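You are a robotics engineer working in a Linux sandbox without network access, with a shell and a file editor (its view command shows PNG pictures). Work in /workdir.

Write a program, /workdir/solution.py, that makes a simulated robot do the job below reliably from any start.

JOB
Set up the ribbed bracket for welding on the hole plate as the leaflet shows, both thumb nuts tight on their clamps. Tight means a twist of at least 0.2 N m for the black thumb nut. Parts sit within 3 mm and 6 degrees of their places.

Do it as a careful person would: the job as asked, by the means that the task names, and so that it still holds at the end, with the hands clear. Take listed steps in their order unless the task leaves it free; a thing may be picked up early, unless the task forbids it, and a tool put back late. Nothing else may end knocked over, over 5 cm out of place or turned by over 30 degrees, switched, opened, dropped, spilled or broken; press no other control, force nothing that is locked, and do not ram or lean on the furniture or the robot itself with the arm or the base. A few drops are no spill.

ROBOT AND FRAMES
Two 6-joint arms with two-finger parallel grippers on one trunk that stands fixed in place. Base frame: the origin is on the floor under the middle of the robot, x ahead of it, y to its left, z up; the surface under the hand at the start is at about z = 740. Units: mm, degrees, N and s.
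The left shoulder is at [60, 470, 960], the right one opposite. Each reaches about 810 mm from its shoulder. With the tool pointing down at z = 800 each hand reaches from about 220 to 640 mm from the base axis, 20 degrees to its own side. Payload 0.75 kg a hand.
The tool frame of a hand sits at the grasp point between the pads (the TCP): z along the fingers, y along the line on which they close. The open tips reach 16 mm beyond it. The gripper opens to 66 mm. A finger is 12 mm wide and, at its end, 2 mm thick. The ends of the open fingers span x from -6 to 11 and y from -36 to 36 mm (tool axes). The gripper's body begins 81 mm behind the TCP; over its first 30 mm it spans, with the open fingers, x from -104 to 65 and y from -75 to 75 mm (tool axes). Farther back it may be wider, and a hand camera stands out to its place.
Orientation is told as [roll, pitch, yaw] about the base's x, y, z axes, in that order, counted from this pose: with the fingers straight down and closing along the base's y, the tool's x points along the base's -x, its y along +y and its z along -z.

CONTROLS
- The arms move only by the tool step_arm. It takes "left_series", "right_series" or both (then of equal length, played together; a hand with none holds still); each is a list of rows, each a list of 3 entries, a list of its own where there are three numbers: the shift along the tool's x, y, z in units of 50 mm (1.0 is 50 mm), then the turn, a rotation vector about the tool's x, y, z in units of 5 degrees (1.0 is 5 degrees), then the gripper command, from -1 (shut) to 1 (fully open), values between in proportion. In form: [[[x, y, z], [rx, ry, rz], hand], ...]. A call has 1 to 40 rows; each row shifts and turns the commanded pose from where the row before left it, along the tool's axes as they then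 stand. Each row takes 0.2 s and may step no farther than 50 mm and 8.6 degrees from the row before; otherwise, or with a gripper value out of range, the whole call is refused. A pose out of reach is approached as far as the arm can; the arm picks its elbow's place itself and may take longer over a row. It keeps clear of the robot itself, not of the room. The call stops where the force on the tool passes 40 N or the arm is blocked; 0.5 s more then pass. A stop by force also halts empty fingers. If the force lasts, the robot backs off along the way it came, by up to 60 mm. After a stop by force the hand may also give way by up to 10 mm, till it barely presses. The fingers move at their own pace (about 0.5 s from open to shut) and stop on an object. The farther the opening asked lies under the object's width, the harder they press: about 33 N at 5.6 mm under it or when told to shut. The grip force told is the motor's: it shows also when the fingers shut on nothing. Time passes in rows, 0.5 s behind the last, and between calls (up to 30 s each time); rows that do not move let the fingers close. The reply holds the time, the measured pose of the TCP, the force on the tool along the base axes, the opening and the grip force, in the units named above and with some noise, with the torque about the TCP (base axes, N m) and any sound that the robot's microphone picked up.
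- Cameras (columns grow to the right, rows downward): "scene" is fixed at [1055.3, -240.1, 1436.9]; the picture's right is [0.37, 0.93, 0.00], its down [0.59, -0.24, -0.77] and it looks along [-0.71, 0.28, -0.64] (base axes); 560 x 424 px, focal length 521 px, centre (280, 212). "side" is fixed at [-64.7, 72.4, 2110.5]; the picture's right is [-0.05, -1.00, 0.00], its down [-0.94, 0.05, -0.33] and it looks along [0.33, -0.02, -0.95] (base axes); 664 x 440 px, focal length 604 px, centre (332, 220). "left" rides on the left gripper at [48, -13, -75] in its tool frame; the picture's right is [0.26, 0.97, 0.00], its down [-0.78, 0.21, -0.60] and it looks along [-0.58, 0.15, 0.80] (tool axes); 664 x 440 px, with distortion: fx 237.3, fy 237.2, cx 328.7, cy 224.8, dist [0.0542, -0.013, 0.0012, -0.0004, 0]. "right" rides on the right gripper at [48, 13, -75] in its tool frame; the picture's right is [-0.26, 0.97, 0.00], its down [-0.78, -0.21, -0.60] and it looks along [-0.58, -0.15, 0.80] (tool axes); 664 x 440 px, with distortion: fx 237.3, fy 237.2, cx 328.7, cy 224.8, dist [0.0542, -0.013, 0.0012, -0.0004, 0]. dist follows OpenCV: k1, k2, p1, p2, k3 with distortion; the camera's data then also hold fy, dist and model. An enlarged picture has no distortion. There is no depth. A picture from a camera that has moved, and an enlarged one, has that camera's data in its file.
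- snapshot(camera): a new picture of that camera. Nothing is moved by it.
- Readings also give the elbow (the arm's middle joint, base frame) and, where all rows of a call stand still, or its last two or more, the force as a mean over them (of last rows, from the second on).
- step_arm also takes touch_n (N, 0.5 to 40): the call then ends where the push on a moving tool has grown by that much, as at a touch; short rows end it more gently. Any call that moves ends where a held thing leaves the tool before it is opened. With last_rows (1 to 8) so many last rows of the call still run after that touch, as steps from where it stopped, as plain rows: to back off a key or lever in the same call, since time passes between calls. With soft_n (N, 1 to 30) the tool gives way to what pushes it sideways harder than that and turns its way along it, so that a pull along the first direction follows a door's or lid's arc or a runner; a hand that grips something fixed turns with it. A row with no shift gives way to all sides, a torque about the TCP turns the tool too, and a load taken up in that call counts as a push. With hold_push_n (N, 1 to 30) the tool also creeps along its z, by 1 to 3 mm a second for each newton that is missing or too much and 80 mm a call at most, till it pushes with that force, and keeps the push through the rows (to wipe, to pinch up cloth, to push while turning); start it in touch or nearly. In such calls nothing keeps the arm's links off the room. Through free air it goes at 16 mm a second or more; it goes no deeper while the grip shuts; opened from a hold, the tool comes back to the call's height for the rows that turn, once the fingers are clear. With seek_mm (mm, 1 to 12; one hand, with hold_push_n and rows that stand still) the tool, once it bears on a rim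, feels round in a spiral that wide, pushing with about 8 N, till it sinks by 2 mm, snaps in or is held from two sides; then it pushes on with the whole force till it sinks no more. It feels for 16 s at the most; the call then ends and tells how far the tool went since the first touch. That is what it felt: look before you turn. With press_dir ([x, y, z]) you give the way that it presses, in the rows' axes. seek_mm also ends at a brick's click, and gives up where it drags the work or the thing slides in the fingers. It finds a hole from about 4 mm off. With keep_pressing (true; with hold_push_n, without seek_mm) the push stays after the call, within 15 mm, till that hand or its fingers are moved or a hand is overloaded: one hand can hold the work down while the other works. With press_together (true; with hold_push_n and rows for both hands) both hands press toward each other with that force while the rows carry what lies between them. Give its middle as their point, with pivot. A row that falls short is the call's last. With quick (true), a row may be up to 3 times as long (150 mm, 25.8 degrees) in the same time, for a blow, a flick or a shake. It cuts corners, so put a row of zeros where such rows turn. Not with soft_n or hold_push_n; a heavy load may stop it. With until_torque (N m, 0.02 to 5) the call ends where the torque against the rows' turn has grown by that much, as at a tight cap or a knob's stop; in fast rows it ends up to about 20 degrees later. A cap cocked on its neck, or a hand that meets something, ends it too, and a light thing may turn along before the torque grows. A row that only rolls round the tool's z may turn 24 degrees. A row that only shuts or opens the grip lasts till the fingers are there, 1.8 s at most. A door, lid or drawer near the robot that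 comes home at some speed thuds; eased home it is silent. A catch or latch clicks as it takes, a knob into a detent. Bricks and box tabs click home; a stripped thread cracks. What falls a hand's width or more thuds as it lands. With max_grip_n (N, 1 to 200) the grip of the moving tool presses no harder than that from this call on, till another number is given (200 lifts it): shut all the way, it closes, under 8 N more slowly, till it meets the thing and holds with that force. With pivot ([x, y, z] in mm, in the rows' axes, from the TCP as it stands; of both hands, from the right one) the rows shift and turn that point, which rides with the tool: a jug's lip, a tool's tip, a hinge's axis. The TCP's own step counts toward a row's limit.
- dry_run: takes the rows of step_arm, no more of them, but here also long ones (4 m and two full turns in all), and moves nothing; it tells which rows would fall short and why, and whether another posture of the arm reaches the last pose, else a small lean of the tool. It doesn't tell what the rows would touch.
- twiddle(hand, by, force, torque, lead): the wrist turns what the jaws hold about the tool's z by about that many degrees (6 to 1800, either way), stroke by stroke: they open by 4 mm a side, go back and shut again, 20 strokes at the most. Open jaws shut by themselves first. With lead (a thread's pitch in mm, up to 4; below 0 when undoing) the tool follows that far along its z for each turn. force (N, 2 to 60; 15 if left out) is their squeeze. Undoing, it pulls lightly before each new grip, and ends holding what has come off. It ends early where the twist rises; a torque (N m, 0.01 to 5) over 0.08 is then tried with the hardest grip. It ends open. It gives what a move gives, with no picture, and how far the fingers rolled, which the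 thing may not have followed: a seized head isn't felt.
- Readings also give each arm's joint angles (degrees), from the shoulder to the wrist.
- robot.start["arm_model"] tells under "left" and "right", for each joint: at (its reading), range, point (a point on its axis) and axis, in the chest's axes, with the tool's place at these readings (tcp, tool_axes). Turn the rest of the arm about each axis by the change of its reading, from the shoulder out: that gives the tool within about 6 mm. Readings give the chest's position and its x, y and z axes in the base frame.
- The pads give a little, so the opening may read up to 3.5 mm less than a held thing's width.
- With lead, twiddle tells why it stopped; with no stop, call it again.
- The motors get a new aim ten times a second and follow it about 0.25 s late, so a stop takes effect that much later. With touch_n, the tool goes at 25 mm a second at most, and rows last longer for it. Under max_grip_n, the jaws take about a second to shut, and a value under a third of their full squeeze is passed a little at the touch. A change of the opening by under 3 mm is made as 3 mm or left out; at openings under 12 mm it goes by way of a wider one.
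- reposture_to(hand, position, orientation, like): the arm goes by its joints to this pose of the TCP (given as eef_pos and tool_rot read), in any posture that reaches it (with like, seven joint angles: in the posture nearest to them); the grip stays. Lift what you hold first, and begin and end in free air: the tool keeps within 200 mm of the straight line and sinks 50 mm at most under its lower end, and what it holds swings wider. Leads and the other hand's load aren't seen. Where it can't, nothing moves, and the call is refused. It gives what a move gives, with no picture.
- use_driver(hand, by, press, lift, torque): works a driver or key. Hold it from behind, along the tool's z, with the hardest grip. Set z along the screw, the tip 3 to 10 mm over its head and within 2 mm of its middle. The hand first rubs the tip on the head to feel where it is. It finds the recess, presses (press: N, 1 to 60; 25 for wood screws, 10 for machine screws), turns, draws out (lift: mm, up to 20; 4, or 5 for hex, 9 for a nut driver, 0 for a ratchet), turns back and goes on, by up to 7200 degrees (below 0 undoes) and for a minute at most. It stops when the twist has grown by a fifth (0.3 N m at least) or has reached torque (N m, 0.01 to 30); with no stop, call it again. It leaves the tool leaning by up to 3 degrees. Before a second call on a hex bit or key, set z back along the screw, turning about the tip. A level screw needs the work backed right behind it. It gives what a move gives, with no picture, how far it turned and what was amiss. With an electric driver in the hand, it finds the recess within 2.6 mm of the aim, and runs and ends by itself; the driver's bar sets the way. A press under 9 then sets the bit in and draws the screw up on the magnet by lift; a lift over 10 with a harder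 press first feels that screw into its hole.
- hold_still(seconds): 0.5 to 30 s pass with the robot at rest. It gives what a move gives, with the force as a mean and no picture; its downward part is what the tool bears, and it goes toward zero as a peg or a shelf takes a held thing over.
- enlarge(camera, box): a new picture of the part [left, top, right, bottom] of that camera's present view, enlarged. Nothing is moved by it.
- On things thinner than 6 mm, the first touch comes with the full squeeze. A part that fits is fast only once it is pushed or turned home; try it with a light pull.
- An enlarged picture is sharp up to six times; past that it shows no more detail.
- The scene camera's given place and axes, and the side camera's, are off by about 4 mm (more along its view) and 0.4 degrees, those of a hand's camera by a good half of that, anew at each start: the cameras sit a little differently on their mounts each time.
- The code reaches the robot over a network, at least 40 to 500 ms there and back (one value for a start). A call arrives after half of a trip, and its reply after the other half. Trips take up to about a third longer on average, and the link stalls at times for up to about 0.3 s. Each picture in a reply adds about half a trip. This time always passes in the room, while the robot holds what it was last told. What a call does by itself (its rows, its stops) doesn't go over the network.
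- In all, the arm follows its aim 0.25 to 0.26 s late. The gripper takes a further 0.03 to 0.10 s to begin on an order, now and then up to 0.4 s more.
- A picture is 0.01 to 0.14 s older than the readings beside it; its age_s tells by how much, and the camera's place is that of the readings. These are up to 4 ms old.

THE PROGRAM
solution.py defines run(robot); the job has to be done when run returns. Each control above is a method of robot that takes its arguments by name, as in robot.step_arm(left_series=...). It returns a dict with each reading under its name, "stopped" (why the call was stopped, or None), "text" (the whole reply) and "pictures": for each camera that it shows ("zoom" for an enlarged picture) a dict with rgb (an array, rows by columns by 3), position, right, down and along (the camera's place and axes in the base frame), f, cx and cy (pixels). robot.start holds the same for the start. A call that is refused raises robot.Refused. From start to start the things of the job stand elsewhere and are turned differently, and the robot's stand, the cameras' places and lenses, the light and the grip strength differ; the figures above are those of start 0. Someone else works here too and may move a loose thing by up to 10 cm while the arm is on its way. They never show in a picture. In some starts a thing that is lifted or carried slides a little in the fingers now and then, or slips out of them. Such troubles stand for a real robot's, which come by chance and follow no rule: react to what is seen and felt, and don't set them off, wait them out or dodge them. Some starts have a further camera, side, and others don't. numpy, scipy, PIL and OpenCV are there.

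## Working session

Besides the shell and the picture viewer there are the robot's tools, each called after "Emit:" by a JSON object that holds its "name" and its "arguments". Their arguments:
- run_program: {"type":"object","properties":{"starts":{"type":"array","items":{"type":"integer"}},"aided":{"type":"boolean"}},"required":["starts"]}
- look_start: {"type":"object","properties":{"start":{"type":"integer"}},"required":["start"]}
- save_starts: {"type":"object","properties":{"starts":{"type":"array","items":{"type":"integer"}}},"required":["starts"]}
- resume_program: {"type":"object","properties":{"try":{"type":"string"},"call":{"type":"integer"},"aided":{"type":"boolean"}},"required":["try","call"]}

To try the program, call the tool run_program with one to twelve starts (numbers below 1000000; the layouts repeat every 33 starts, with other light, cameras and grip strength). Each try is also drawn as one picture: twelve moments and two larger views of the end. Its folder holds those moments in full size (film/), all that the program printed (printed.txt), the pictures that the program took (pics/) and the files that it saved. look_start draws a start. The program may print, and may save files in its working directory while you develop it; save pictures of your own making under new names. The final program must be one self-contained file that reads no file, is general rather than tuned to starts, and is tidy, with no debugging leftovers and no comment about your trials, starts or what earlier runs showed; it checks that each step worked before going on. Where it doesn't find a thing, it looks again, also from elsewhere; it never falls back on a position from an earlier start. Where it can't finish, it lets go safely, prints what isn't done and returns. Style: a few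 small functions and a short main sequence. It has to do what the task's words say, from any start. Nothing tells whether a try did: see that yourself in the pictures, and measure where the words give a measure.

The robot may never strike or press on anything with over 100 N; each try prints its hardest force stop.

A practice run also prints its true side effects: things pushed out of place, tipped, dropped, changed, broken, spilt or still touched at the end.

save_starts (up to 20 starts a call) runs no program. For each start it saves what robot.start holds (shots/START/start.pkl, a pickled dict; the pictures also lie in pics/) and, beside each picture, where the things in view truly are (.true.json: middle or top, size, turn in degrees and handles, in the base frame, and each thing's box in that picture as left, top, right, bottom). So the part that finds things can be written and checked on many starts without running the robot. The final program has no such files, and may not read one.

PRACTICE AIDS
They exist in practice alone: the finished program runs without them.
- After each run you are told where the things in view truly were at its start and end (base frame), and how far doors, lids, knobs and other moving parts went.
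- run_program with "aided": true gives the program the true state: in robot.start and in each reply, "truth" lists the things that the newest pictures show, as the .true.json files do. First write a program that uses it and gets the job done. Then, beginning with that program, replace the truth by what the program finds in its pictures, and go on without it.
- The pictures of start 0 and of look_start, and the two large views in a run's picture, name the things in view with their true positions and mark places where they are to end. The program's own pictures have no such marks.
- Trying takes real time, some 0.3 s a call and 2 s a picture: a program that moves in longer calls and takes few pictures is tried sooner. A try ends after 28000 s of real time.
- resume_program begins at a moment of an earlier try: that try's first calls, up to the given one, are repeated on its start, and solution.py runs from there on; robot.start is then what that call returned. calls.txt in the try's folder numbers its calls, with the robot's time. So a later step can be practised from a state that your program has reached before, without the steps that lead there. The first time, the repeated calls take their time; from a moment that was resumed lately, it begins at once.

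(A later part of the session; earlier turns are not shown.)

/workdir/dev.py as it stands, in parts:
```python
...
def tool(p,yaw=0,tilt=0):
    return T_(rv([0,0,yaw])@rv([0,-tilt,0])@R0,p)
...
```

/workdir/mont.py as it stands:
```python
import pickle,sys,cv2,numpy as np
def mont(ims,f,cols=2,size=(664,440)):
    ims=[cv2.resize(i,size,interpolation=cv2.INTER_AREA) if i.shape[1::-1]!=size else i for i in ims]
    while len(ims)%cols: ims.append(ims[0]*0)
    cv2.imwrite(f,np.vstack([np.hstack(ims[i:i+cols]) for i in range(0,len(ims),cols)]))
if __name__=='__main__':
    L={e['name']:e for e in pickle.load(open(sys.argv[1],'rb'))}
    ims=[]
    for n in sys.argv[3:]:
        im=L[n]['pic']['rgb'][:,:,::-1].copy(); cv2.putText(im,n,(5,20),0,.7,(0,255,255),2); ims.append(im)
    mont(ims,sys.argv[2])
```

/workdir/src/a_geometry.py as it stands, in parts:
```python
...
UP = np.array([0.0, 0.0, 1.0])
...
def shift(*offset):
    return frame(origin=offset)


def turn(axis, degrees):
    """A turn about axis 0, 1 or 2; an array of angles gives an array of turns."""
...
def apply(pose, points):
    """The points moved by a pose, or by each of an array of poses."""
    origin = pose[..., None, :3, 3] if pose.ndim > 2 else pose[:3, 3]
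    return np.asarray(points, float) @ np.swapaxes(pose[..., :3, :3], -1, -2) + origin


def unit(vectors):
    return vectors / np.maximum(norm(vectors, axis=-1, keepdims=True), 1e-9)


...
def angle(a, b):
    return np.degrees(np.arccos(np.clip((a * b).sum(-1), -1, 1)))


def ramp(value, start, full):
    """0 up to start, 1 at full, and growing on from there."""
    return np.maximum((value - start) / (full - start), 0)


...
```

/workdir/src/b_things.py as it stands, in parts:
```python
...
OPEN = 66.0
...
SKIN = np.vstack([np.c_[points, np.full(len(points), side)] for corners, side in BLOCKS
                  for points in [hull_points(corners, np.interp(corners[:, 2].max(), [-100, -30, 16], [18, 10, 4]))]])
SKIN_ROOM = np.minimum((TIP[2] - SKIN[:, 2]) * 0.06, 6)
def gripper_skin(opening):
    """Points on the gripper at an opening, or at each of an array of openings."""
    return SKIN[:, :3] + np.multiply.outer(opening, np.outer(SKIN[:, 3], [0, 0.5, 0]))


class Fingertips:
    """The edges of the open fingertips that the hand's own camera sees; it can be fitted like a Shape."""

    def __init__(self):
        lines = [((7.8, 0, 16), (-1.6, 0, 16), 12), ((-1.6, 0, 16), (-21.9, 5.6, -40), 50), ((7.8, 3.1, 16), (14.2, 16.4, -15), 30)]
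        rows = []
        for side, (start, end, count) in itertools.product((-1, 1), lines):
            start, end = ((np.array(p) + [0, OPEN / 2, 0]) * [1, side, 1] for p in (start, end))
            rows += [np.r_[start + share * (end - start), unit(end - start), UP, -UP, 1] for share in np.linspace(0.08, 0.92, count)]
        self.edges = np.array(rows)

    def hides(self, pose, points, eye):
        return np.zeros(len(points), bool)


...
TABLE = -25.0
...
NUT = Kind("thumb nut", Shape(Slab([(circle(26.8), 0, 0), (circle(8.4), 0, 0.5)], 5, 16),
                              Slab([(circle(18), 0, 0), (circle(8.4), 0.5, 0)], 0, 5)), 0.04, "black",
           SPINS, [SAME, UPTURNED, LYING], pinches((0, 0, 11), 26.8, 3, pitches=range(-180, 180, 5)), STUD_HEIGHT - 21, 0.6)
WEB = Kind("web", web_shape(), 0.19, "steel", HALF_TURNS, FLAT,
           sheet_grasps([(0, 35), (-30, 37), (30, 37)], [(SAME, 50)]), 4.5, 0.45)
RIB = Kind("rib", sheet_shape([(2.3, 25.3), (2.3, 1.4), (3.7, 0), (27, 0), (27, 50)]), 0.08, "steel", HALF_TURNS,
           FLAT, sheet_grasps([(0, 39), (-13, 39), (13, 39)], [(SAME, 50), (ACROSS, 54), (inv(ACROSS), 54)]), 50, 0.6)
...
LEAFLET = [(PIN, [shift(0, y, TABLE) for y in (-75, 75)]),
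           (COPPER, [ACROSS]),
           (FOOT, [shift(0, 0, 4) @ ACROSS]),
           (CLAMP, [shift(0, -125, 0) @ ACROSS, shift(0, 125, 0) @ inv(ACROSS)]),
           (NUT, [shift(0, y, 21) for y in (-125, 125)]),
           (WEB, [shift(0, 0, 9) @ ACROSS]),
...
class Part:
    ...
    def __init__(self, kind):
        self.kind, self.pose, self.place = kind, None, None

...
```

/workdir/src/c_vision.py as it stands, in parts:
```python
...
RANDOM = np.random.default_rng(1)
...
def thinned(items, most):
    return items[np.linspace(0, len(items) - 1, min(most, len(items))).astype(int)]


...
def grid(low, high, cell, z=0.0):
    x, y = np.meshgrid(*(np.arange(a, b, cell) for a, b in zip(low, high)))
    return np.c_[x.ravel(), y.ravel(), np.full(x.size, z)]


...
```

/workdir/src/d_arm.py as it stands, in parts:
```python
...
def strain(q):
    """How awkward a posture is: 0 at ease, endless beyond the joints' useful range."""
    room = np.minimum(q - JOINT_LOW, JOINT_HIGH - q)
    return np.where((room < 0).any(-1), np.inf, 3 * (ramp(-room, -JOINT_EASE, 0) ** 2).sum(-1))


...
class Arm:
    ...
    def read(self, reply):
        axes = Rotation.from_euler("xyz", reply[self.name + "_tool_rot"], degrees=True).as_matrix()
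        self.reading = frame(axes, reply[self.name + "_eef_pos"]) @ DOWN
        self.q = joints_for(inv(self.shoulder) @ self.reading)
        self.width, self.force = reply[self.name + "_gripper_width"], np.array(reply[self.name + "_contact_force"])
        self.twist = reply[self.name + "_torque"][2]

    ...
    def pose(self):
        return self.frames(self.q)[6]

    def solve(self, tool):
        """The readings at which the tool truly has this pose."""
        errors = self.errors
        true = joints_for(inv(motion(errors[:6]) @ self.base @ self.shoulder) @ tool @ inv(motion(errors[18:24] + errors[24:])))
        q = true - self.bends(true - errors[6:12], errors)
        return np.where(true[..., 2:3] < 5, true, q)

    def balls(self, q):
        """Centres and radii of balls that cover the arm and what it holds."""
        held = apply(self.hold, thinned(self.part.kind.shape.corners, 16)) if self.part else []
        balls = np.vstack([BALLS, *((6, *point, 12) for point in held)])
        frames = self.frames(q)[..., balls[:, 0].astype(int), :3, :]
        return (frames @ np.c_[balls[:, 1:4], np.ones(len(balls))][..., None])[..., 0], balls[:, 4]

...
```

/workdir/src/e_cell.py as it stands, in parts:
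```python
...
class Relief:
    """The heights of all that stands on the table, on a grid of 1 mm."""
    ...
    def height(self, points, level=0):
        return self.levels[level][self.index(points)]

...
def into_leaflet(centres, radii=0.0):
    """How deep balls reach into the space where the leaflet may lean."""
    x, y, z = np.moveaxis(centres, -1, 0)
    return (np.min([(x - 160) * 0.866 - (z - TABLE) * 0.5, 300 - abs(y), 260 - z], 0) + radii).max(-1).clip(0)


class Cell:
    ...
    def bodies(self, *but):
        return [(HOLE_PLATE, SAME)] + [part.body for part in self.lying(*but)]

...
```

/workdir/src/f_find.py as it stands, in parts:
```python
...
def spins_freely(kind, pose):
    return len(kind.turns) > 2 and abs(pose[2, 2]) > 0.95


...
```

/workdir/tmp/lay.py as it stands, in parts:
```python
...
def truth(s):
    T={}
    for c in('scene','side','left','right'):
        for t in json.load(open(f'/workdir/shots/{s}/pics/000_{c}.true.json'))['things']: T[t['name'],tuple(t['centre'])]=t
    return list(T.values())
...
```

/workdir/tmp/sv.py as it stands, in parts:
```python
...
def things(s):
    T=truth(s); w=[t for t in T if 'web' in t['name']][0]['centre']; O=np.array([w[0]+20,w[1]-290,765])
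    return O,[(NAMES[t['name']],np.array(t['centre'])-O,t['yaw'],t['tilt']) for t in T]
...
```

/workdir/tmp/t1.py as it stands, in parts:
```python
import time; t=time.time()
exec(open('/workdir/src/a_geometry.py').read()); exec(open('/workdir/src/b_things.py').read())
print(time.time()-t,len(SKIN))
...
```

```bash
cd /workdir; cat src/e_cell.py; cat src/f_find.py; cat src/z_debug.py; cat build.py
```

```text
# ---------------------------------------------------------------- the work cell: room, ways and viewpoints

SIGHT = unit(np.array([-0.3, 0, 1]))  # a ray of the hand's camera that passes well clear of the fingers
ATTITUDES = (turn(2, np.arange(0, 360, 15))[:, None, None] @ turn(1, np.arange(1, 82, 10))[:, None]
             @ turn(2, np.arange(0, 360, 30)) @ DOWN).reshape(-1, 4, 4)
ROBOT_STAND = [(0, 0, 368, 2000, 835), (60, 470, 270, 260, 870), (60, -470, 270, 260, 870)]  # base frame: x, y, sizes, top
BULGES = [np.array([0, -lift - 0.55 * pull, 0.5 * lift + pull, 0, 0.5 * lift - 0.45 * pull, 0])
          for lift in (0, 5, 12, 22) for pull in (0, 15, 40)]


class Relief:
    """The heights of all that stands on the table, on a grid of 1 mm."""
    LOW, SIZE, MARGINS = np.array([-460, -620]), np.array([800, 1240]), (0, 2, 4, 7, 12)

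    def __init__(self, bodies, base):
        heights = np.full(self.SIZE, TABLE, np.float32)
        stand = [(*apply(base, (x, y, 0))[:2], length, width, top + base[2, 3] - TABLE) for x, y, length, width, top in ROBOT_STAND]
        for x, y, length, width, height in FURNITURE + stand:
            (x0, x1), (y0, y1) = self.index(outline(length, width, 0, x, y)[[2, 0]])
            heights[x0:x1 + 1, y0:y1 + 1] = TABLE + height
        for shape, pose in bodies:
            points = apply(pose, shape.solid)
            np.maximum.at(heights, self.index(points), points[:, 2] + 0.2)
        self.levels = [cv2.morphologyEx(heights, cv2.MORPH_CLOSE, np.ones((3, 3)))]
        for grow in np.diff(self.MARGINS):
            self.levels.append(cv2.dilate(self.levels[-1], cv2.getStructuringElement(cv2.MORPH_ELLIPSE, (2 * grow + 1,) * 2)))
        self.wide = np.maximum(cv2.dilate(heights, np.ones((81, 81))), 27)

    def index(self, points):
        return tuple(np.moveaxis((points[..., :2] - self.LOW + 0.5).clip(0, self.SIZE - 1).astype(int), -1, 0))

    def height(self, points, level=0):
        return self.levels[level][self.index(points)]

    def room(self, points):
        """How far each point is from the nearest thing, up to 12 mm; below zero inside one."""
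        index, inner = self.index(points), (-np.inf, *self.MARGINS)
        return np.min([np.maximum(points[..., 2] - level[index], least + 0.9) for level, least in zip(self.levels, inner)], 0).clip(None, 12)

    def too_low(self, centres, radii):
        """By how much balls must rise to pass safely over everything."""
        return (self.wide[self.index(centres)] + radii + 3 - centres[..., 2]).max(-1).clip(0)


def into_leaflet(centres, radii=0.0):
    """How deep balls reach into the space where the leaflet may lean."""
    x, y, z = np.moveaxis(centres, -1, 0)
    return (np.min([(x - 160) * 0.866 - (z - TABLE) * 0.5, 300 - abs(y), 260 - z], 0) + radii).max(-1).clip(0)


class Cell:
    """The two arms and all that is known of the parts."""

    def __init__(self, robot):
        self.robot, self.arms = robot, [Arm(robot, "left"), Arm(robot, "right")]
        self.arms[0].other, self.arms[1].other = self.arms[::-1]
        self.parts = [Part(kind) for kind, places in LEAFLET for _ in places]
        self.phantoms = {}

    def lying(self, *but):
        """The parts that are known to lie or stand somewhere."""
        return [part for part in self.parts if part.pose is not None and part not in (*but, *(arm.part for arm in self.arms))]

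    def fixture(self, *but):
        return [(HOLE_PLATE, SAME)] + [part.body for part in self.lying(*but) if part.place is not None]

    def bodies(self, *but):
        return [(HOLE_PLATE, SAME)] + [part.body for part in self.lying(*but)]

    def relief(self, *but):
        return Relief(self.bodies(*but), motion(self.arms[0].errors[:6]) @ self.arms[0].base)

    def too_near(self, arm, q):
        """By how much postures of an arm come too near the other arm."""
        (centres, radii), (others, other_radii) = arm.balls(q), arm.other.balls(arm.other.q)
        return (radii[:, None] + other_radii + 20 - norm(centres[..., None, :] - others, axis=-1)).max((-1, -2)).clip(0)

    def way(self, arm, tool):
        """A path up, across and down to a pose of the tool, and by how much it crowds the other arm."""
        relief, shares = self.relief(), np.linspace(0, 1, 25)[:, None]
        rise, fall = (arm.line(pose, shift(0, 0, relief.too_low(*arm.balls(arm.solve(pose)))) @ pose) for pose in (arm.pose, tool))
        arcs = np.array([rise[-1] + shares * (fall[-1] - rise[-1]) + np.sin(np.pi * shares) * bulge for bulge in BULGES])
        arcs = arcs.clip(JOINT_LOW - 5, JOINT_HIGH + 5)
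        balls, near = arm.balls(arcs), self.too_near(arm, arcs)
        best = np.argmin((relief.too_low(*balls) + into_leaflet(*balls) + near).sum(1) + norm(BULGES, axis=1))
        return np.vstack([rise, arcs[best], fall[::-1]]).clip(JOINT_LOW - 5, JOINT_HIGH + 5), near[best].max()

    def travel(self, arm, tool, polite=False):
        """Bring the tool to a pose; an idle arm in the way is parked first, unless this one is to be polite."""
        path, crowding = self.way(arm, tool)
        if crowding > 0 and not polite:
            self.park(arm.other)
            path, _ = self.way(arm, tool)
        if not arm.in_step:
            arm.follow(paced(path[:12], 30), free=False)
            arm.reposture(path[11])
            path = path[11:]
        arm.follow(paced(path, 45 if arm.part is None else 35))

    def park(self, arm):
        if abs(arm.q - PARKED).max() > 3:
            self.travel(arm, arm.frames(PARKED)[6], polite=True)

    def viewpoint(self, arm, target, distances, dislike):
        """A pose of the tool from which its camera sees the target, or None; dislike(rays, postures) ranks them."""
        tools, rays = np.repeat(ATTITUDES, len(distances), 0), np.repeat(ATTITUDES[:, :3, :3] @ SIGHT, len(distances), 0)
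        further = np.tile(distances, len(ATTITUDES))
        tools[:, :3, 3] = target - tools[:, :3, :3] @ arm.mount[:3, 3] - further[:, None] * rays
        q = arm.solve(tools)
        cost = strain(q) + dislike(rays, q) + abs(further - distances[0]) / 60 + abs(q - arm.q).max(1) / 60
        best = np.argsort(cost)[:min(np.isfinite(cost).sum(), 600)]
        balls = arm.balls(q[best])
        clear = self.relief().too_low(*balls) + into_leaflet(balls[0], balls[1] + 15) + self.too_near(arm, q[best]) == 0
        return tools[best[clear][0]] if clear.any() else None

    def look(self, arm, points):
        """A view of the points from where the hand is."""
        picture = arm.picture(points)
        return View(picture, arm.pose @ arm.mount, arm.blocks()[:len(FINGER_BLOCKS)] + arm.other.blocks())

    def go_and_look(self, arm, points, distances, dislike):
        tool = self.viewpoint(arm, points.mean(0), distances, dislike)
        if tool is None:
            return None
        self.travel(arm, tool)
        return self.look(arm, points)


def looking_down(rays, q):
    return angle(rays, -UP) / 10


def looking_along(way, roll=None):
    return lambda rays, q: angle(rays, unit(np.array(way))) / 8 + (0 if roll is None else abs(q[:, 5] - roll) / 20)


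# ---------------------------------------------------------------- finding the station and learning the arms

def station_views(cell, area):
    """Views in the base frame and how far off they may be: from the fixed cameras first, then from the hands."""
    for camera in ("scene", "side"):
        if camera in cell.robot.start["pictures"]:
            pose = camera_pose(cell.robot.start["pictures"][camera])
            yield View(picture_of(cell.robot, camera, pose, area), pose), doubt(6, (0.5, 0.5, 3))
    for arm in cell.arms:
        view = cell.go_and_look(arm, apply(arm.base, area), (420, 480), looking_down)
        cell.park(arm)
        if view:
            view.pose = inv(arm.base) @ view.pose
            yield view, doubt(15, 3)


def find_station(cell):
    """Find the hole plate roughly, and so the station's frame."""
    spots = grid((380, -220), (660, 180), 8, 765)
    for view, spread in station_views(cell, np.c_[outline(420, 690, 0, 520, -20), [765] * 4]):
        guesses = [pose for _, pose in sweep(view, HOLE_PLATE, turn(2, np.arange(-12, 13, 4)), spots, 8)[:4]]
        found, guess = max(((fit(view, [(HOLE_PLATE, g)], g[:3, 3], spread), g) for g in guesses), key=lambda pair: pair[0].score)
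        note("station", "", found, view, [(HOLE_PLATE, guess)])  #D
        if found.score > 0.42:
            pose = found.motion @ guess
            for arm in cell.arms:
                arm.base = inv(shift(*pose[:3, 3]) @ turn(2, rotvec(pose[:3, :3])[2]))
            return
    raise Mishap("the hole plate was not found")


def calibrate(cell, arm):
    """Learn the arm's errors by looking at the hole plate from several sides."""
    side, seen = -arm.side, 0
    looks = [((0.2, 0.2 * side, -1), None, 300), ((0.3, 0.3 * side, -1), 80 * side, 240), ((0.4, side, -0.7), None, 330),
             ((1, 0.1 * side, -0.8), -70 * side, 260), ((0.1, 0.5 * side, -1), -150 * side, 230),
             ((0.5, 0.5 * side, -1), None, 200), ((0.3, 0, -1), None, 380), ((0, 0.6 * side, -1), None, 380)]
    for way, roll, distance in looks:
        distances = (distance, distance + 60, distance + 120) if seen else (360, 420)
        view = cell.go_and_look(arm, HOLE_PLATE.corners * (1.05 if seen else 1.3), distances, looking_along(way, roll))
        seen += bool(view and arm.register(view, cell.fixture()))
        if seen == 6:
            break
    if seen < 3:
        raise Mishap(f"the {arm.name} hand's camera does not make out the hole plate")


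def wake_up(cell):
    for arm in cell.arms:
        arm.reposture(PARKED)
        arm.grip(OPEN)
        for waist in (10, 20, -10, 0):
            if arm.find_fingertips():
                break
            arm.reposture(PARKED + [waist * arm.side, 0, 0, 0, -waist, 0])
    find_station(cell)


def survey_views(cell, arm):
    """Views from above that cover the arm's half of the table."""
    for x, y in ((-170, 120), (-170, 370), (0, 370), (160, 370), (140, 120)):
        view = cell.go_and_look(arm, np.c_[outline(210, 290, 0, x, y * arm.side), [TABLE] * 4], (330, 400, 480), looking_down)
        if view:
            yield view


# ---------------------------------------------------------------- finding the parts

SURVEY_SPOTS = ((-170, 100), (-170, 340), (-20, 250), (30, 400), (170, 320), (140, 100))


def has_tint(colours, tint):
    red, green, blue = np.moveaxis(np.log(colours + 8), -1, 0)
    warm, yellow = red - green, green - blue
    grey = warm + yellow < 0.2
    return {"brass": yellow - warm > 0.2, "orange": (warm > 0.3) | (green > 5.35) & (yellow > 0.06),
            "steel": grey & (green > 4.0), "black": grey & (green < 5.0)}[tint]


def spins_freely(kind, pose):
    return len(kind.turns) > 2 and abs(pose[2, 2]) > 0.95


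def resting_doubt(kind, pose, sideways):
    """How far a part that was seen to rest in a pose may be from it."""
    upright = spins_freely(kind, pose) or kind.name in RACK_SLOTS and pose[2, 2] > 0.95
    turns = (0.6, 0.6, 0.01 if spins_freely(kind, pose) else 1.5) if upright else (4, 4, 1.5 * sideways)
    return doubt((sideways, sideways, 1.5 if upright else 1 + kind.shape.radius / 25), turns)


def guesses(view, kind, relief, area, apart):
    """The most likely poses of a kind of part in a view; with apart, only where it stands out by its colour."""
    small = kind.shape.radius < 50
    spots = grid(*area, 3 if small else 6)
    heights = relief.height(spots, 1)
    spots[:, 2] = heights if small else np.maximum(heights - 4, TABLE + 6)
    spots, found = spots[view.sees(spots) & ((heights < TABLE + 12) | (not apart))], []

    def tinted(centres, diameter):
        return has_tint(view.colours(centres[:, None] + np.c_[circle(diameter)[::5], np.zeros(8)]), kind.tint).sum(1)
    for rest in kind.rests:
        middle = apply(rest, kind.shape.middle)
        likely = spots[tinted(spots + middle, 12 if small else 40) >= 5]
        if apart:
            likely = likely[tinted(likely + middle, 2 * kind.shape.radius + 10 if small else 110) <= (3 if small else 6)]
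        yaws = [0] if spins_freely(kind, rest) else np.arange(0, 360, 15) if small else np.arange(0, 180, 7.5)
        found += [(score, pose, view) for score, pose in sweep(view, kind.shape, turn(2, yaws) @ rest, likely, 3 if small else 6)[:4]]
    return found


def stands_out(view, kind, pose):
    """From 0 to 1: how well the part's colour fills its outline, and ends there."""
    inside, middle = apply(pose, thinned(kind.shape.solid, 80)), apply(pose, kind.shape.middle)
    rim = apply(pose, kind.shape.corners)
    rim = rim[cv2.convexHull(view.pixels(rim).astype(np.float32), returnPoints=False)[:, 0]]
    outward = unit(np.cross(np.cross(middle - view.pose[:3, 3], rim - middle), middle - view.pose[:3, 3]))
    filled, spilled = (has_tint(view.colours(p[view.sees(p)]), kind.tint).sum() / max(view.sees(p).sum(), 1) for p in (inside, rim + 4 * outward))
    return min(filled / 0.8, 1) * (1 - 0.6 * spilled)


def judge(views, kind, pose, others):
    """How well the views that show a part confirm it in a pose, and that pose as they see it."""
    middle, body = apply(pose, kind.shape.middle), [(kind.shape, pose)]
    showing = [view for view in views if view.sees(apply(pose, thinned(kind.shape.solid, 80))).mean() > 0.55]
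    fits = [fit(view, body, middle, doubt(2, 0.3), others) for view in showing]
    weights = [min(f.count, 150) for f in fits]
    if sum(weights) < 25:
        return 0, pose
    scores = [f.score * (0.4 + 0.6 * stands_out(view, kind, f.motion @ pose)) for f, view in zip(fits, showing)]
    return np.average(scores, weights=weights), fused(fits).motion @ pose


def overlaps(kind, pose, bodies):
    inside = apply(pose, thinned(kind.shape.solid, 200))
    return any((shape.distance(apply(inv(there), inside)) < 0).mean() > 0.15 for shape, there in bodies)


def identify(cell, kind, views, area, apart):
    """Give the lost parts of a kind the poses at which the views show such parts."""
    lost = [part for part in cell.parts if part.kind is kind and part.pose is None]
    if not lost:
        return
    poses, known = RACK_SLOTS.get(kind.name, []), cell.bodies() + cell.phantoms.get(kind, [])
    if not (poses and apart):
        relief = cell.relief()
        ranked = sorted((guess for view in views for guess in guesses(view, kind, relief, area, apart)), key=lambda guess: -guess[0])
        ranked = [guess for guess in ranked if not overlaps(kind, guess[1], known)][:10 + 6 * len(lost)]
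        fits = [(fit(view, [(kind.shape, pose)], apply(pose, kind.shape.middle), resting_doubt(kind, pose, 3.5)), pose) for _, pose, view in ranked]
        poses = poses + [f.motion @ pose for f, pose in sorted(fits, key=lambda pair: -pair[0].score)[:4 + 4 * len(lost)] if f.score > 0.35]
    for score, pose in sorted((judge(views, kind, pose, cell.bodies()) for pose in poses), key=lambda option: -option[0]):
        note("option", kind.name, score, apply(pose, kind.shape.middle), pose[:3, 2])  #D
        least = 0.25 if kind.name in RACK_SLOTS and pose[2, 2] > 0.95 else 0.42 if apart else 0.3
        if lost and score > least and not overlaps(kind, pose, cell.bodies() + cell.phantoms.get(kind, [])):
            lost.pop().pose = pose


# ================================================================ development only
import os, pickle, time, traceback
LOG, TRACE, DEV = [], [], dict(n=0, robot=None, draw=True)


def say(*a):
    r = DEV["robot"]
    text = " ".join(np.array2string(np.asarray(x), precision=2, suppress_small=True, max_line_width=200).replace("\n", "") if isinstance(x, np.ndarray)
                    else f"{x:.2f}" if isinstance(x, float) else str(x) for x in a)
    with open("log.txt", "a") as f:
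        f.write(f"[{r.calls if r else 0} t{r.t if r else 0:.0f} cpu{time.process_time():.0f}] {text}\n")


def overlay(view, bodies, others=()):
    im = view.rgb[:, :, ::-1].copy()
    im[view.clear == 0] = im[view.clear == 0] * 0.75 + np.array([40, 0, 0])
    state = RANDOM.bit_generator.state
    pts, px, n = visible_edges(view, bodies, others, 900)
    RANDOM.bit_generator.state = state
    if len(px):
        o, s = view.nearest_edges(px, n, 2.0)
        for p, oo, ss in zip(px, o, s):
            cv2.circle(im, tuple((p * 16).astype(int)), 9, (0, 255, 0) if ss > .3 and abs(oo) < .8 else (255, 0, 255), -1, cv2.LINE_AA, 4)
    return im


def note(what, *a):
    if len(a) > 2 and isinstance(a[1], Fit):
        name, found, view, bodies, *others = a
        DEV["n"] += 1
        say(what, name, f"#{DEV['n']} score {found.score:.2f} n{found.count}", found.spread @ found.step)
        if DEV["draw"]:
            im = overlay(view, [(s, found.motion @ p) for s, p in bodies], others[0] if others else ())
            cv2.putText(im, f"{DEV['n']} {what} {name} {found.score:.2f}", (5, 18), 0, .6, (0, 255, 255), 2)
            os.makedirs("ov", exist_ok=True)
            cv2.imwrite(f"ov/{DEV['n']:03d}.jpg", im, [cv2.IMWRITE_JPEG_QUALITY, 88])
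    else:
        say(what, *a)


def trace(arm, before, path, way, aim, free):
    TRACE.append(dict(arm=arm.name, before=before, path=path, way=way, aim=aim, free=free, q=arm.q, load=arm.load, trim=arm.trim.copy(),
                      friction=arm.friction.copy(), force=arm.force, t=DEV["robot"].t))


class Recorder:
    """Passes calls on and keeps the replies, so that a try can be replayed without the robot."""

    def __init__(self, robot, calls=0):
        self.inner, self.start, self.Refused, self.calls, self.t, self.truth = robot, robot.start, robot.Refused, calls, 0, None
        self.file = open("replies.pkl", "wb")
        self.keep("start", {}, robot.start)

    def keep(self, name, args, reply):
        slim = dict(reply)
        slim["pictures"] = {k: dict(p, rgb=cv2.imencode(".png", p["rgb"], [cv2.IMWRITE_PNG_COMPRESSION, 1])[1]) for k, p in reply.get("pictures", {}).items()}
        pickle.dump((name, args, slim), self.file)
        self.file.flush()
        self.t = reply.get("t", self.t)
        self.truth = reply.get("truth") or self.truth

    def __getattr__(self, name):
        def call(**args):
            reply = getattr(self.inner, name)(**args)
            self.calls += 1
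            self.keep(name, args, reply)
            if reply.get("stopped"):
                say("STOPPED", name, reply["stopped"])
            for line in reply.get("text", "").splitlines():
                if "sound" in line or "heard" in line or "out of reach" in line:
                    say("SOUND", line)
            return reply
        return call


def develop(body):
    def run(robot):
        DEV["robot"] = robot = Recorder(robot)
        try:
            body(robot)
        except Exception:
            say(traceback.format_exc())
            print(traceback.format_exc()[-600:])
        pickle.dump(TRACE, open("trace.pkl", "wb"))
        say("end")
    return run
"""build.py [final | EXPERIMENT.py]"""
import glob, sys, re
arg = sys.argv[1] if len(sys.argv) > 1 else None
files = sorted(glob.glob('/workdir/src/*.py'))
if arg == 'final':
    text = ''.join(open(f).read() for f in files if 'z_debug' not in f)
    text = ''.join(l for l in text.splitlines(True) if not l.rstrip().endswith('#D'))
else:
    text = ''.join(open(f).read() for f in files) + (open(arg).read() if arg else '') + '\n\nrun = develop(run)\n'
open('/workdir/solution.py', 'w').write(text)
print(len(text.splitlines()), 'lines')
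```

```bash
cd /workdir; cat exp/survey.py; cat tmp/f1.py; cat tmp/sv.py; cat rp.py; cat tmp/lay.py; cat ov.py; ls runs; ls shots | head -40
```

```text
def run(robot):
    cell = Cell(robot)
    wake_up(cell)
    views = []
    for arm in cell.arms:
        say("mount", gap(arm.told_mount, arm.mount))
        calibrate(cell, arm)
        say("errors", arm.errors)
        for v in survey_views(cell, arm):
            views.append(dict(pic=dict(rgb=v.rgb, f=v.f, cx=v.centre[0] + .5, cy=v.centre[1] + .5), pose=v.pose, clear=v.clear, truth=robot.truth))
        cell.park(arm)
    pickle.dump(dict(views=views, bases=[motion(a.errors[:6]) @ a.base for a in cell.arms]), open("survey.pkl", "wb"))
exec(open('/workdir/tmp/sv.py').read())
import time
run=sys.argv[1]
for s in map(int,sys.argv[2:]):
    O,T=things(s); V=views(run,s); d=pickle.load(open(f'/workdir/runs/{run}_start{s}/survey.pkl','rb'))
    class R: start=pickle.load(open(f'/workdir/shots/{s}/start.pkl','rb'))
    cell=Cell(R); cell.arms[0].base=d['bases'][0]
    print('start',s)
    for kind in (WEB,RIB,FOOT,TOP,COPPER,CLAMP,PIN,NUT,BOSS):
        opts=[]
        def note(w,*a): opts.append(a)
        t=time.process_time(); identify(cell,kind,V,TABLE_AREA,True); st=any(p.kind is kind and p.pose is None for p in cell.parts); identify(cell,kind,V,TABLE_AREA,False); t=time.process_time()-t
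        tr=np.array([c for k,c,_,_ in T if k is kind]); out=[]
        for p in cell.parts:
            if p.kind is kind:
                if p.pose is None: out.append('LOST'); continue
                c=apply(p.pose,(kind.shape.corners.min(0)+kind.shape.corners.max(0))/2); e=c-tr[norm(tr-c,axis=1).argmin()]
                sc=[o[1] for o in opts if norm(o[2]-p.middle)<.01][0]
                out.append(f"{sc:.2f} {e.round(1)} t{angle(p.pose[:3,2],UP):.0f}")
        false=[o[1] for o in opts if norm(tr-o[2],axis=1).min()>15]
        print(f'  {kind.name[:8]:8} {t:.1f}s'+'*'*st,' | '.join(out),'false %.2f'%max(false+[0]))
import sys; sys.path.insert(0,'/workdir'); sys.path.insert(0,'/workdir/tmp')
from rp import *
from lay import truth
load_src(globals())
NAMES={'copper backing plate':COPPER,'bracket foot plate':FOOT,'bracket top plate':TOP,'bracket web':WEB,'bracket rib':RIB,'locating pin':PIN,'weld boss':BOSS,'strap clamp':CLAMP,'black thumb nut':NUT}
def things(s):
    T=truth(s); w=[t for t in T if 'web' in t['name']][0]['centre']; O=np.array([w[0]+20,w[1]-290,765])
    return O,[(NAMES[t['name']],np.array(t['centre'])-O,t['yaw'],t['tilt']) for t in T]
def views(run,s):
    out=[]
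    for v in pickle.load(open(f'/workdir/runs/{run}_start{s}/survey.pkl','rb'))['views']:
        V=View(v['pic'],v['pose']); V.clear=v['clear']; out.append(V)
    return out
STARTS=[0,1,3,5,7,8,9,10,12,14]
"""Helpers to read a try's records."""
import pickle,glob,cv2,numpy as np,sys
np.set_printoptions(precision=2,suppress=True,linewidth=220)
def rdir(n): return '/workdir/runs/'+n.replace('_','_start')
def replies(n,pics=False):
    out=[]
    with open(rdir(n)+'/replies.pkl','rb') as f:
        while True:
            try: name,args,r=pickle.load(f)
            except Exception: break
            if pics:
                for p in r['pictures'].values(): p['rgb']=cv2.imdecode(p['rgb'],1)
            out.append((name,args,r))
    return out
def load_src(g,extra=()):
    for f in sorted(glob.glob('/workdir/src/*.py'))+list(extra): exec(compile(open(f).read(),f,'exec'),g)
import pickle, numpy as np, json,cv2,sys
sys.path.insert(0,'/workdir')
from mont import mont
def rect(p,z,x0,x1,y0,y1,res):
    xs=np.arange(x1,x0,-res); ys=np.arange(y1,y0,-res)
    X,Y=np.meshgrid(xs,ys,indexing='ij')
    P=np.stack([X,Y,np.full_like(X,z)],-1)-p['position']
    u=P@p['right']/(P@p['along'])*p['f']+p['cx']; v=P@p['down']/(P@p['along'])*p['f']+p['cy']
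    return cv2.remap(p['rgb'][:,:,::-1].copy(),(u-.5).astype('f4'),(v-.5).astype('f4'),cv2.INTER_CUBIC)
def truth(s):
    T={}
    for c in('scene','side','left','right'):
        for t in json.load(open(f'/workdir/shots/{s}/pics/000_{c}.true.json'))['things']: T[t['name'],tuple(t['centre'])]=t
    return list(T.values())
if __name__=='__main__':
  ims=[]
  for s in range(20):
    d=pickle.load(open(f'shots/{s}/start.pkl','rb')); w=[t for t in truth(s) if 'web' in t['name']][0]['centre']; X,Y=w[0]+20,w[1]-290
    im=rect(d['pictures']['side'],745,X-320,X+380,Y-500,Y+500,2.)
    cv2.putText(im,f'{s} {X:.0f} {Y:.0f}',(5,15),0,.5,(0,255,255)); cv2.drawMarker(im,(250,190),(0,255,0)); ims.append(im)
  mont(ims,'tmp/a.png',4,(500,350))
"""ov.py RUN n n n ... -> tmp/a.png"""
import sys,cv2,glob
from mont import mont
d=glob.glob('/workdir/runs/'+sys.argv[1].replace('_','_start'))[0]
ns=[]
for a in sys.argv[2:]:
    ns+=list(range(int(a.split('-')[0]),int(a.split('-')[1])+1)) if '-' in a else [int(a)]
ims=[cv2.imread(f'{d}/ov/{n:03d}.jpg') for n in ns]
mont([i for i in ims if i is not None],'/workdir/tmp/a.png',1 if len(ims)==1 else 2 if len(ims)<=4 else 3)
002_start0
004_start0
005_start0
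006_start0
007_start10
008_start0
008_start33
008_start66
009_start0
010_start0
011_start0
012_start0
012_start1
012_start14
013_start0
013_start14
014_start0
015_start0
016_start0
016_start1
017_start0
018_start0
018_start1
018_start10
018_start12
018_start14
018_start3
018_start5
018_start7
018_start8
018_start9
0
1
10
11
12
13
14
15
16
17
18
19
2
3
33
34
35
36
37
38
39
4
40
41
42
43
44
45
46
47
48
49
5
50
51
52
6
7
8
9
```

View /workdir/start0/pics/000_scene.png

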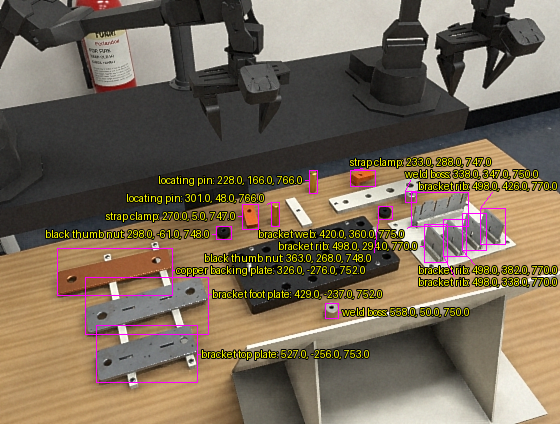

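View /workdir/start0/pics/000_side.png

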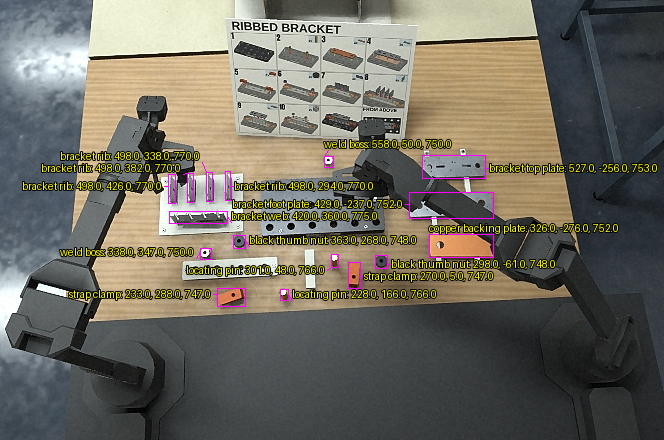

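```bash
cd /workdir; cat > src/g_plan.py <<'EOF'
# ---------------------------------------------------------------- planning grasps and routes

HOVER = 45.0
DETOUR = 6.0  # what it counts for to change hands, or to set a part down on the way


def tool_costs(arm, tools, openings, relief):
    """What speaks against each pose of the tool: a lean, awkward joints and, given a relief, little room."""
    lean = angle(tools[..., :3, 2], -UP)
    costs = np.where(lean < 60, (lean / 35) ** 2, np.inf)
    good = np.isfinite(costs)
    costs[good] += (strain(arm.solve(tools[good])) + strain(arm.solve(shift(0, 0, HOVER) @ tools[good]))) / 2
    good = np.isfinite(costs)
    if relief and good.any():
        openings, tools = np.broadcast_to(openings, good.shape)[good], tools[good]
        room = np.concatenate([(relief.room(apply(tools[k:k + 100], gripper_skin(openings[k:k + 100]))) - SKIN_ROOM).min(1)
                               for k in range(0, len(tools), 100)])
        costs[good] += np.where(room > 0.3, 3 * ramp(-room, -4, 0) ** 2, np.inf) + into_leaflet(*arm.balls(arm.solve(tools))) / 15
    return costs


def grasp_costs(arm, kind, pose, grasps, relief=None, side=0):
    """For each grasp of a part in a pose, the least cost over the part's symmetries, and that pose of the tool.

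    With a side, the whole gripper has to keep to that half of the part.
    """
    local, openings = kind.turns[:, None] @ [grasp.pose for grasp in grasps], [grasp.opening for grasp in grasps]
    costs = tool_costs(arm, pose @ local, openings, relief)
    if side:
        costs[(side * apply(local, HULL)[..., 0]).min(-1) < 2.5] = np.inf
    if kind is NUT and pose[2, 3] > 10:
        costs = np.max([np.roll(costs, -k, 0) for k in range(-4, 1)], 0)
    best = costs.argmin(0), np.arange(len(grasps))
    return costs[best], pose @ local[best]


def finish_costs(cell, arm, part, place, grasps):
    """The costs and the poses of the tool for letting a part go in its place."""
    relief = cell.relief(part, also=[(part.kind.shape, place)])
    costs, tools = grasp_costs(arm, part.kind, shift(0, 0, part.kind.drop) @ place, grasps, relief)
    return costs, shift(0, 0, -part.kind.drop) @ tools


def stopovers(cell, part, arm):
    """Poses in which an arm may leave a part on the way, and whether that is in the air, for the other hand to take."""
    kind, relief = part.kind, cell.relief(part)
    if kind.shape.radius > 35:
        for x, y, yaw in itertools.product((340, 410), (-50, 0, 50), (-40, -20, 0, 20, 40)):
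            yield shift(*apply(arm.base, (x, y, 850))) @ turn(2, yaw - 90 * arm.side), True
    spots = apply(arm.base, grid((270, -200), (560, 201), 12))
    spots[:, 2] = TABLE
    for rest in kind.rests:
        for yaw in [0] if spins_freely(kind, rest) else range(0, 360, 45):
            attitude = turn(2, yaw) @ rest
            corners = apply(attitude, thinned(kind.shape.solid, 60))
            free = spots[(relief.height(spots[:, None] + np.vstack([corners, corners + 12 * unit(corners)]), -1) <= TABLE).all(1)]
            for ideal in apply(arm.base, [(360, 0, 740), (400, 120, 740), (400, -120, 740)]) if len(free) else ():
                yield shift(*free[norm(free - ideal, axis=1).argmin()]) @ attitude, False


class Leg:
    """A planned move of a part by one arm with one grasp, as far as the pose `end` of the tool."""

    def __init__(self, cost, arm, grasp, end, then):
        self.cost, self.arm, self.grasp, self.end, self.then = cost, arm, grasp, end, then


def detour(cell, part, arm, grasps, so_far, finishes, stopover, relief):
    """The best way on by a stopover, for an arm that holds a part in one of the grasps."""
    (pose, aloft), kind = stopover, part.kind
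    costs, tools = grasp_costs(arm, kind, pose, grasps, relief, -aloft)
    best, onward = np.argmin(so_far + costs), np.inf
    for taker in [arm.other] if aloft else cell.arms:
        useful = np.flatnonzero(np.isfinite(finishes[taker]))
        if len(useful) and np.isfinite(so_far + costs).any():
            takes, _ = grasp_costs(taker, kind, pose, [kind.grasps[k] for k in useful], relief, aloft)
            onward = min(onward, (takes + finishes[taker][useful]).min())
    rolls = 0 if aloft or np.allclose(pose[2, :3], kind.rests[0][2, :3]) and kind not in (WEB, RIB) else DETOUR
    return Leg(DETOUR + rolls + so_far[best] + costs[best] + onward, arm, grasps[best], tools[best], "hand over" if aloft else "set down")


def best_leg(cell, part, place, options):
    """The best next move, out of options (arm, grasps, their costs so far): to the part's place or to a stopover."""
    kind, legs = part.kind, []
    for arm, grasps, so_far in options:
        costs, tools = finish_costs(cell, arm, part, place, grasps)
        best = np.argmin(so_far + costs)
        legs.append(Leg(so_far[best] + costs[best], arm, grasps[best], tools[best], "fit"))
    if min(leg.cost for leg in legs) > DETOUR + 4:
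        finishes = {arm: finish_costs(cell, arm, part, place, kind.grasps)[0] + [grasp.cost for grasp in kind.grasps] for arm in cell.arms}
        trials = [(*option, finishes, stopover) for option in options for stopover in stopovers(cell, part, option[0])]
        bounds = np.array([detour(cell, part, *trial, None).cost for trial in trials])
        for k in np.argsort(bounds)[:25]:
            if bounds[k] + 1 < min(leg.cost for leg in legs):
                legs.append(detour(cell, part, *trials[k], cell.relief(part, also=[(kind.shape, trials[k][-1][0])])))
    return min(legs, key=lambda leg: leg.cost)


def plan_pick(cell, part, place, arms, side=0):
    """The first leg for a part that one of the arms has yet to take, and the pose of the tool that takes it."""
    kind, options, tools = part.kind, [], {}
    relief = cell.relief(part, also=[part.body])
    for arm in arms:
        costs, poses = grasp_costs(arm, kind, part.pose, kind.grasps, relief, side)
        costs += [grasp.cost for grasp in kind.grasps] + part.failures * RANDOM.random(len(costs))
        useful = np.flatnonzero(np.isfinite(costs))
        tools.update({(arm, kind.grasps[k]): poses[k] for k in useful})
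        if len(useful):
            options.append((arm, [kind.grasps[k] for k in useful], costs[useful]))
    if not options:
        return Leg(np.inf, None, None, None, None), None
    leg = best_leg(cell, part, place, options)
    return leg, tools[leg.arm, leg.grasp]
EOF
python3 - <<'EOF'
import re
p='/workdir/src/e_cell.py'; s=open(p).read()
s=s.replace("""    def relief(self, *but):
        return Relief(self.bodies(*but), motion""","""    def relief(self, *but, also=()):
        return Relief([*self.bodies(*but), *also], motion""")
open(p,'w').write(s)
p='/workdir/src/b_things.py'; s=open(p).read()
s=s.replace("""class Fingertips:""","""HULL = gripper_skin(OPEN)[ConvexHull(gripper_skin(OPEN)).vertices]


class Fingertips:""")
s=s.replace("self.kind, self.pose, self.place = kind, None, None","self.kind, self.pose, self.place, self.failures = kind, None, None, 0")
open(p,'w').write(s)
EOF
cat tmp/lay.py | head -0; python3 - <<'EOF'
exec(open('/workdir/tmp/sv.py').read())
print(len(SKIN),len(HULL),[(k.name,len(k.grasps)) for k,_ in LEAFLET])
O,T=things(1); print(O)
for t in T: print(t[0].name,t[1:])
print(truth(1)[0])
EOF
```

```text
936 30 [('locating pin', 36), ('copper plate', 470), ('foot plate', 470), ('strap clamp', 192), ('thumb nut', 72), ('web', 144), ('rib', 249), ('top plate', 480), ('weld boss', 72)]
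[ 540. -130.  765.]
copper plate (array([-152., -346.,  -13.]), -81.0, 0)
foot plate (array([ -17., -340.,  -13.]), -92.0, 0)
top plate (array([ 184., -313.,  -22.]), -72.0, 0)
web (array([-20., 290.,  10.]), -90.0, 0)
rib (array([ 58., 356.,   5.]), 0.0, 0)
rib (array([ 58., 312.,   5.]), 0.0, 0)
rib (array([ 58., 268.,   5.]), 0.0, 0)
rib (array([ 58., 224.,   5.]), 0.0, 0)
locating pin (array([-230.,  155.,    1.]), -117.0, 0)
weld boss (array([  8., 399., -15.]), 24.0, 0)
strap clamp (array([-180.,  -60.,  -18.]), 128.0, 11)
locating pin (array([-68., 196.,   1.]), 62.0, 0)
weld boss (array([-69., 356., -14.]), 86.0, 90)
strap clamp (array([-218.,  306.,  -18.]), 83.0, 11)
thumb nut (array([ 98.,  92., -17.]), -174.0, 0)
thumb nut (array([-178.,   91.,  -17.]), -129.0, 0)
{'name': 'copper backing plate', 'centre': [388.0, -476.0, 752.0], 'size': [200.0, 56.0, 4.0], 'yaw': -81.0, 'tilt': 0, 'foot_top_z': [750.0, 754.0], 'box': [145, 169, 236, 224]}
```

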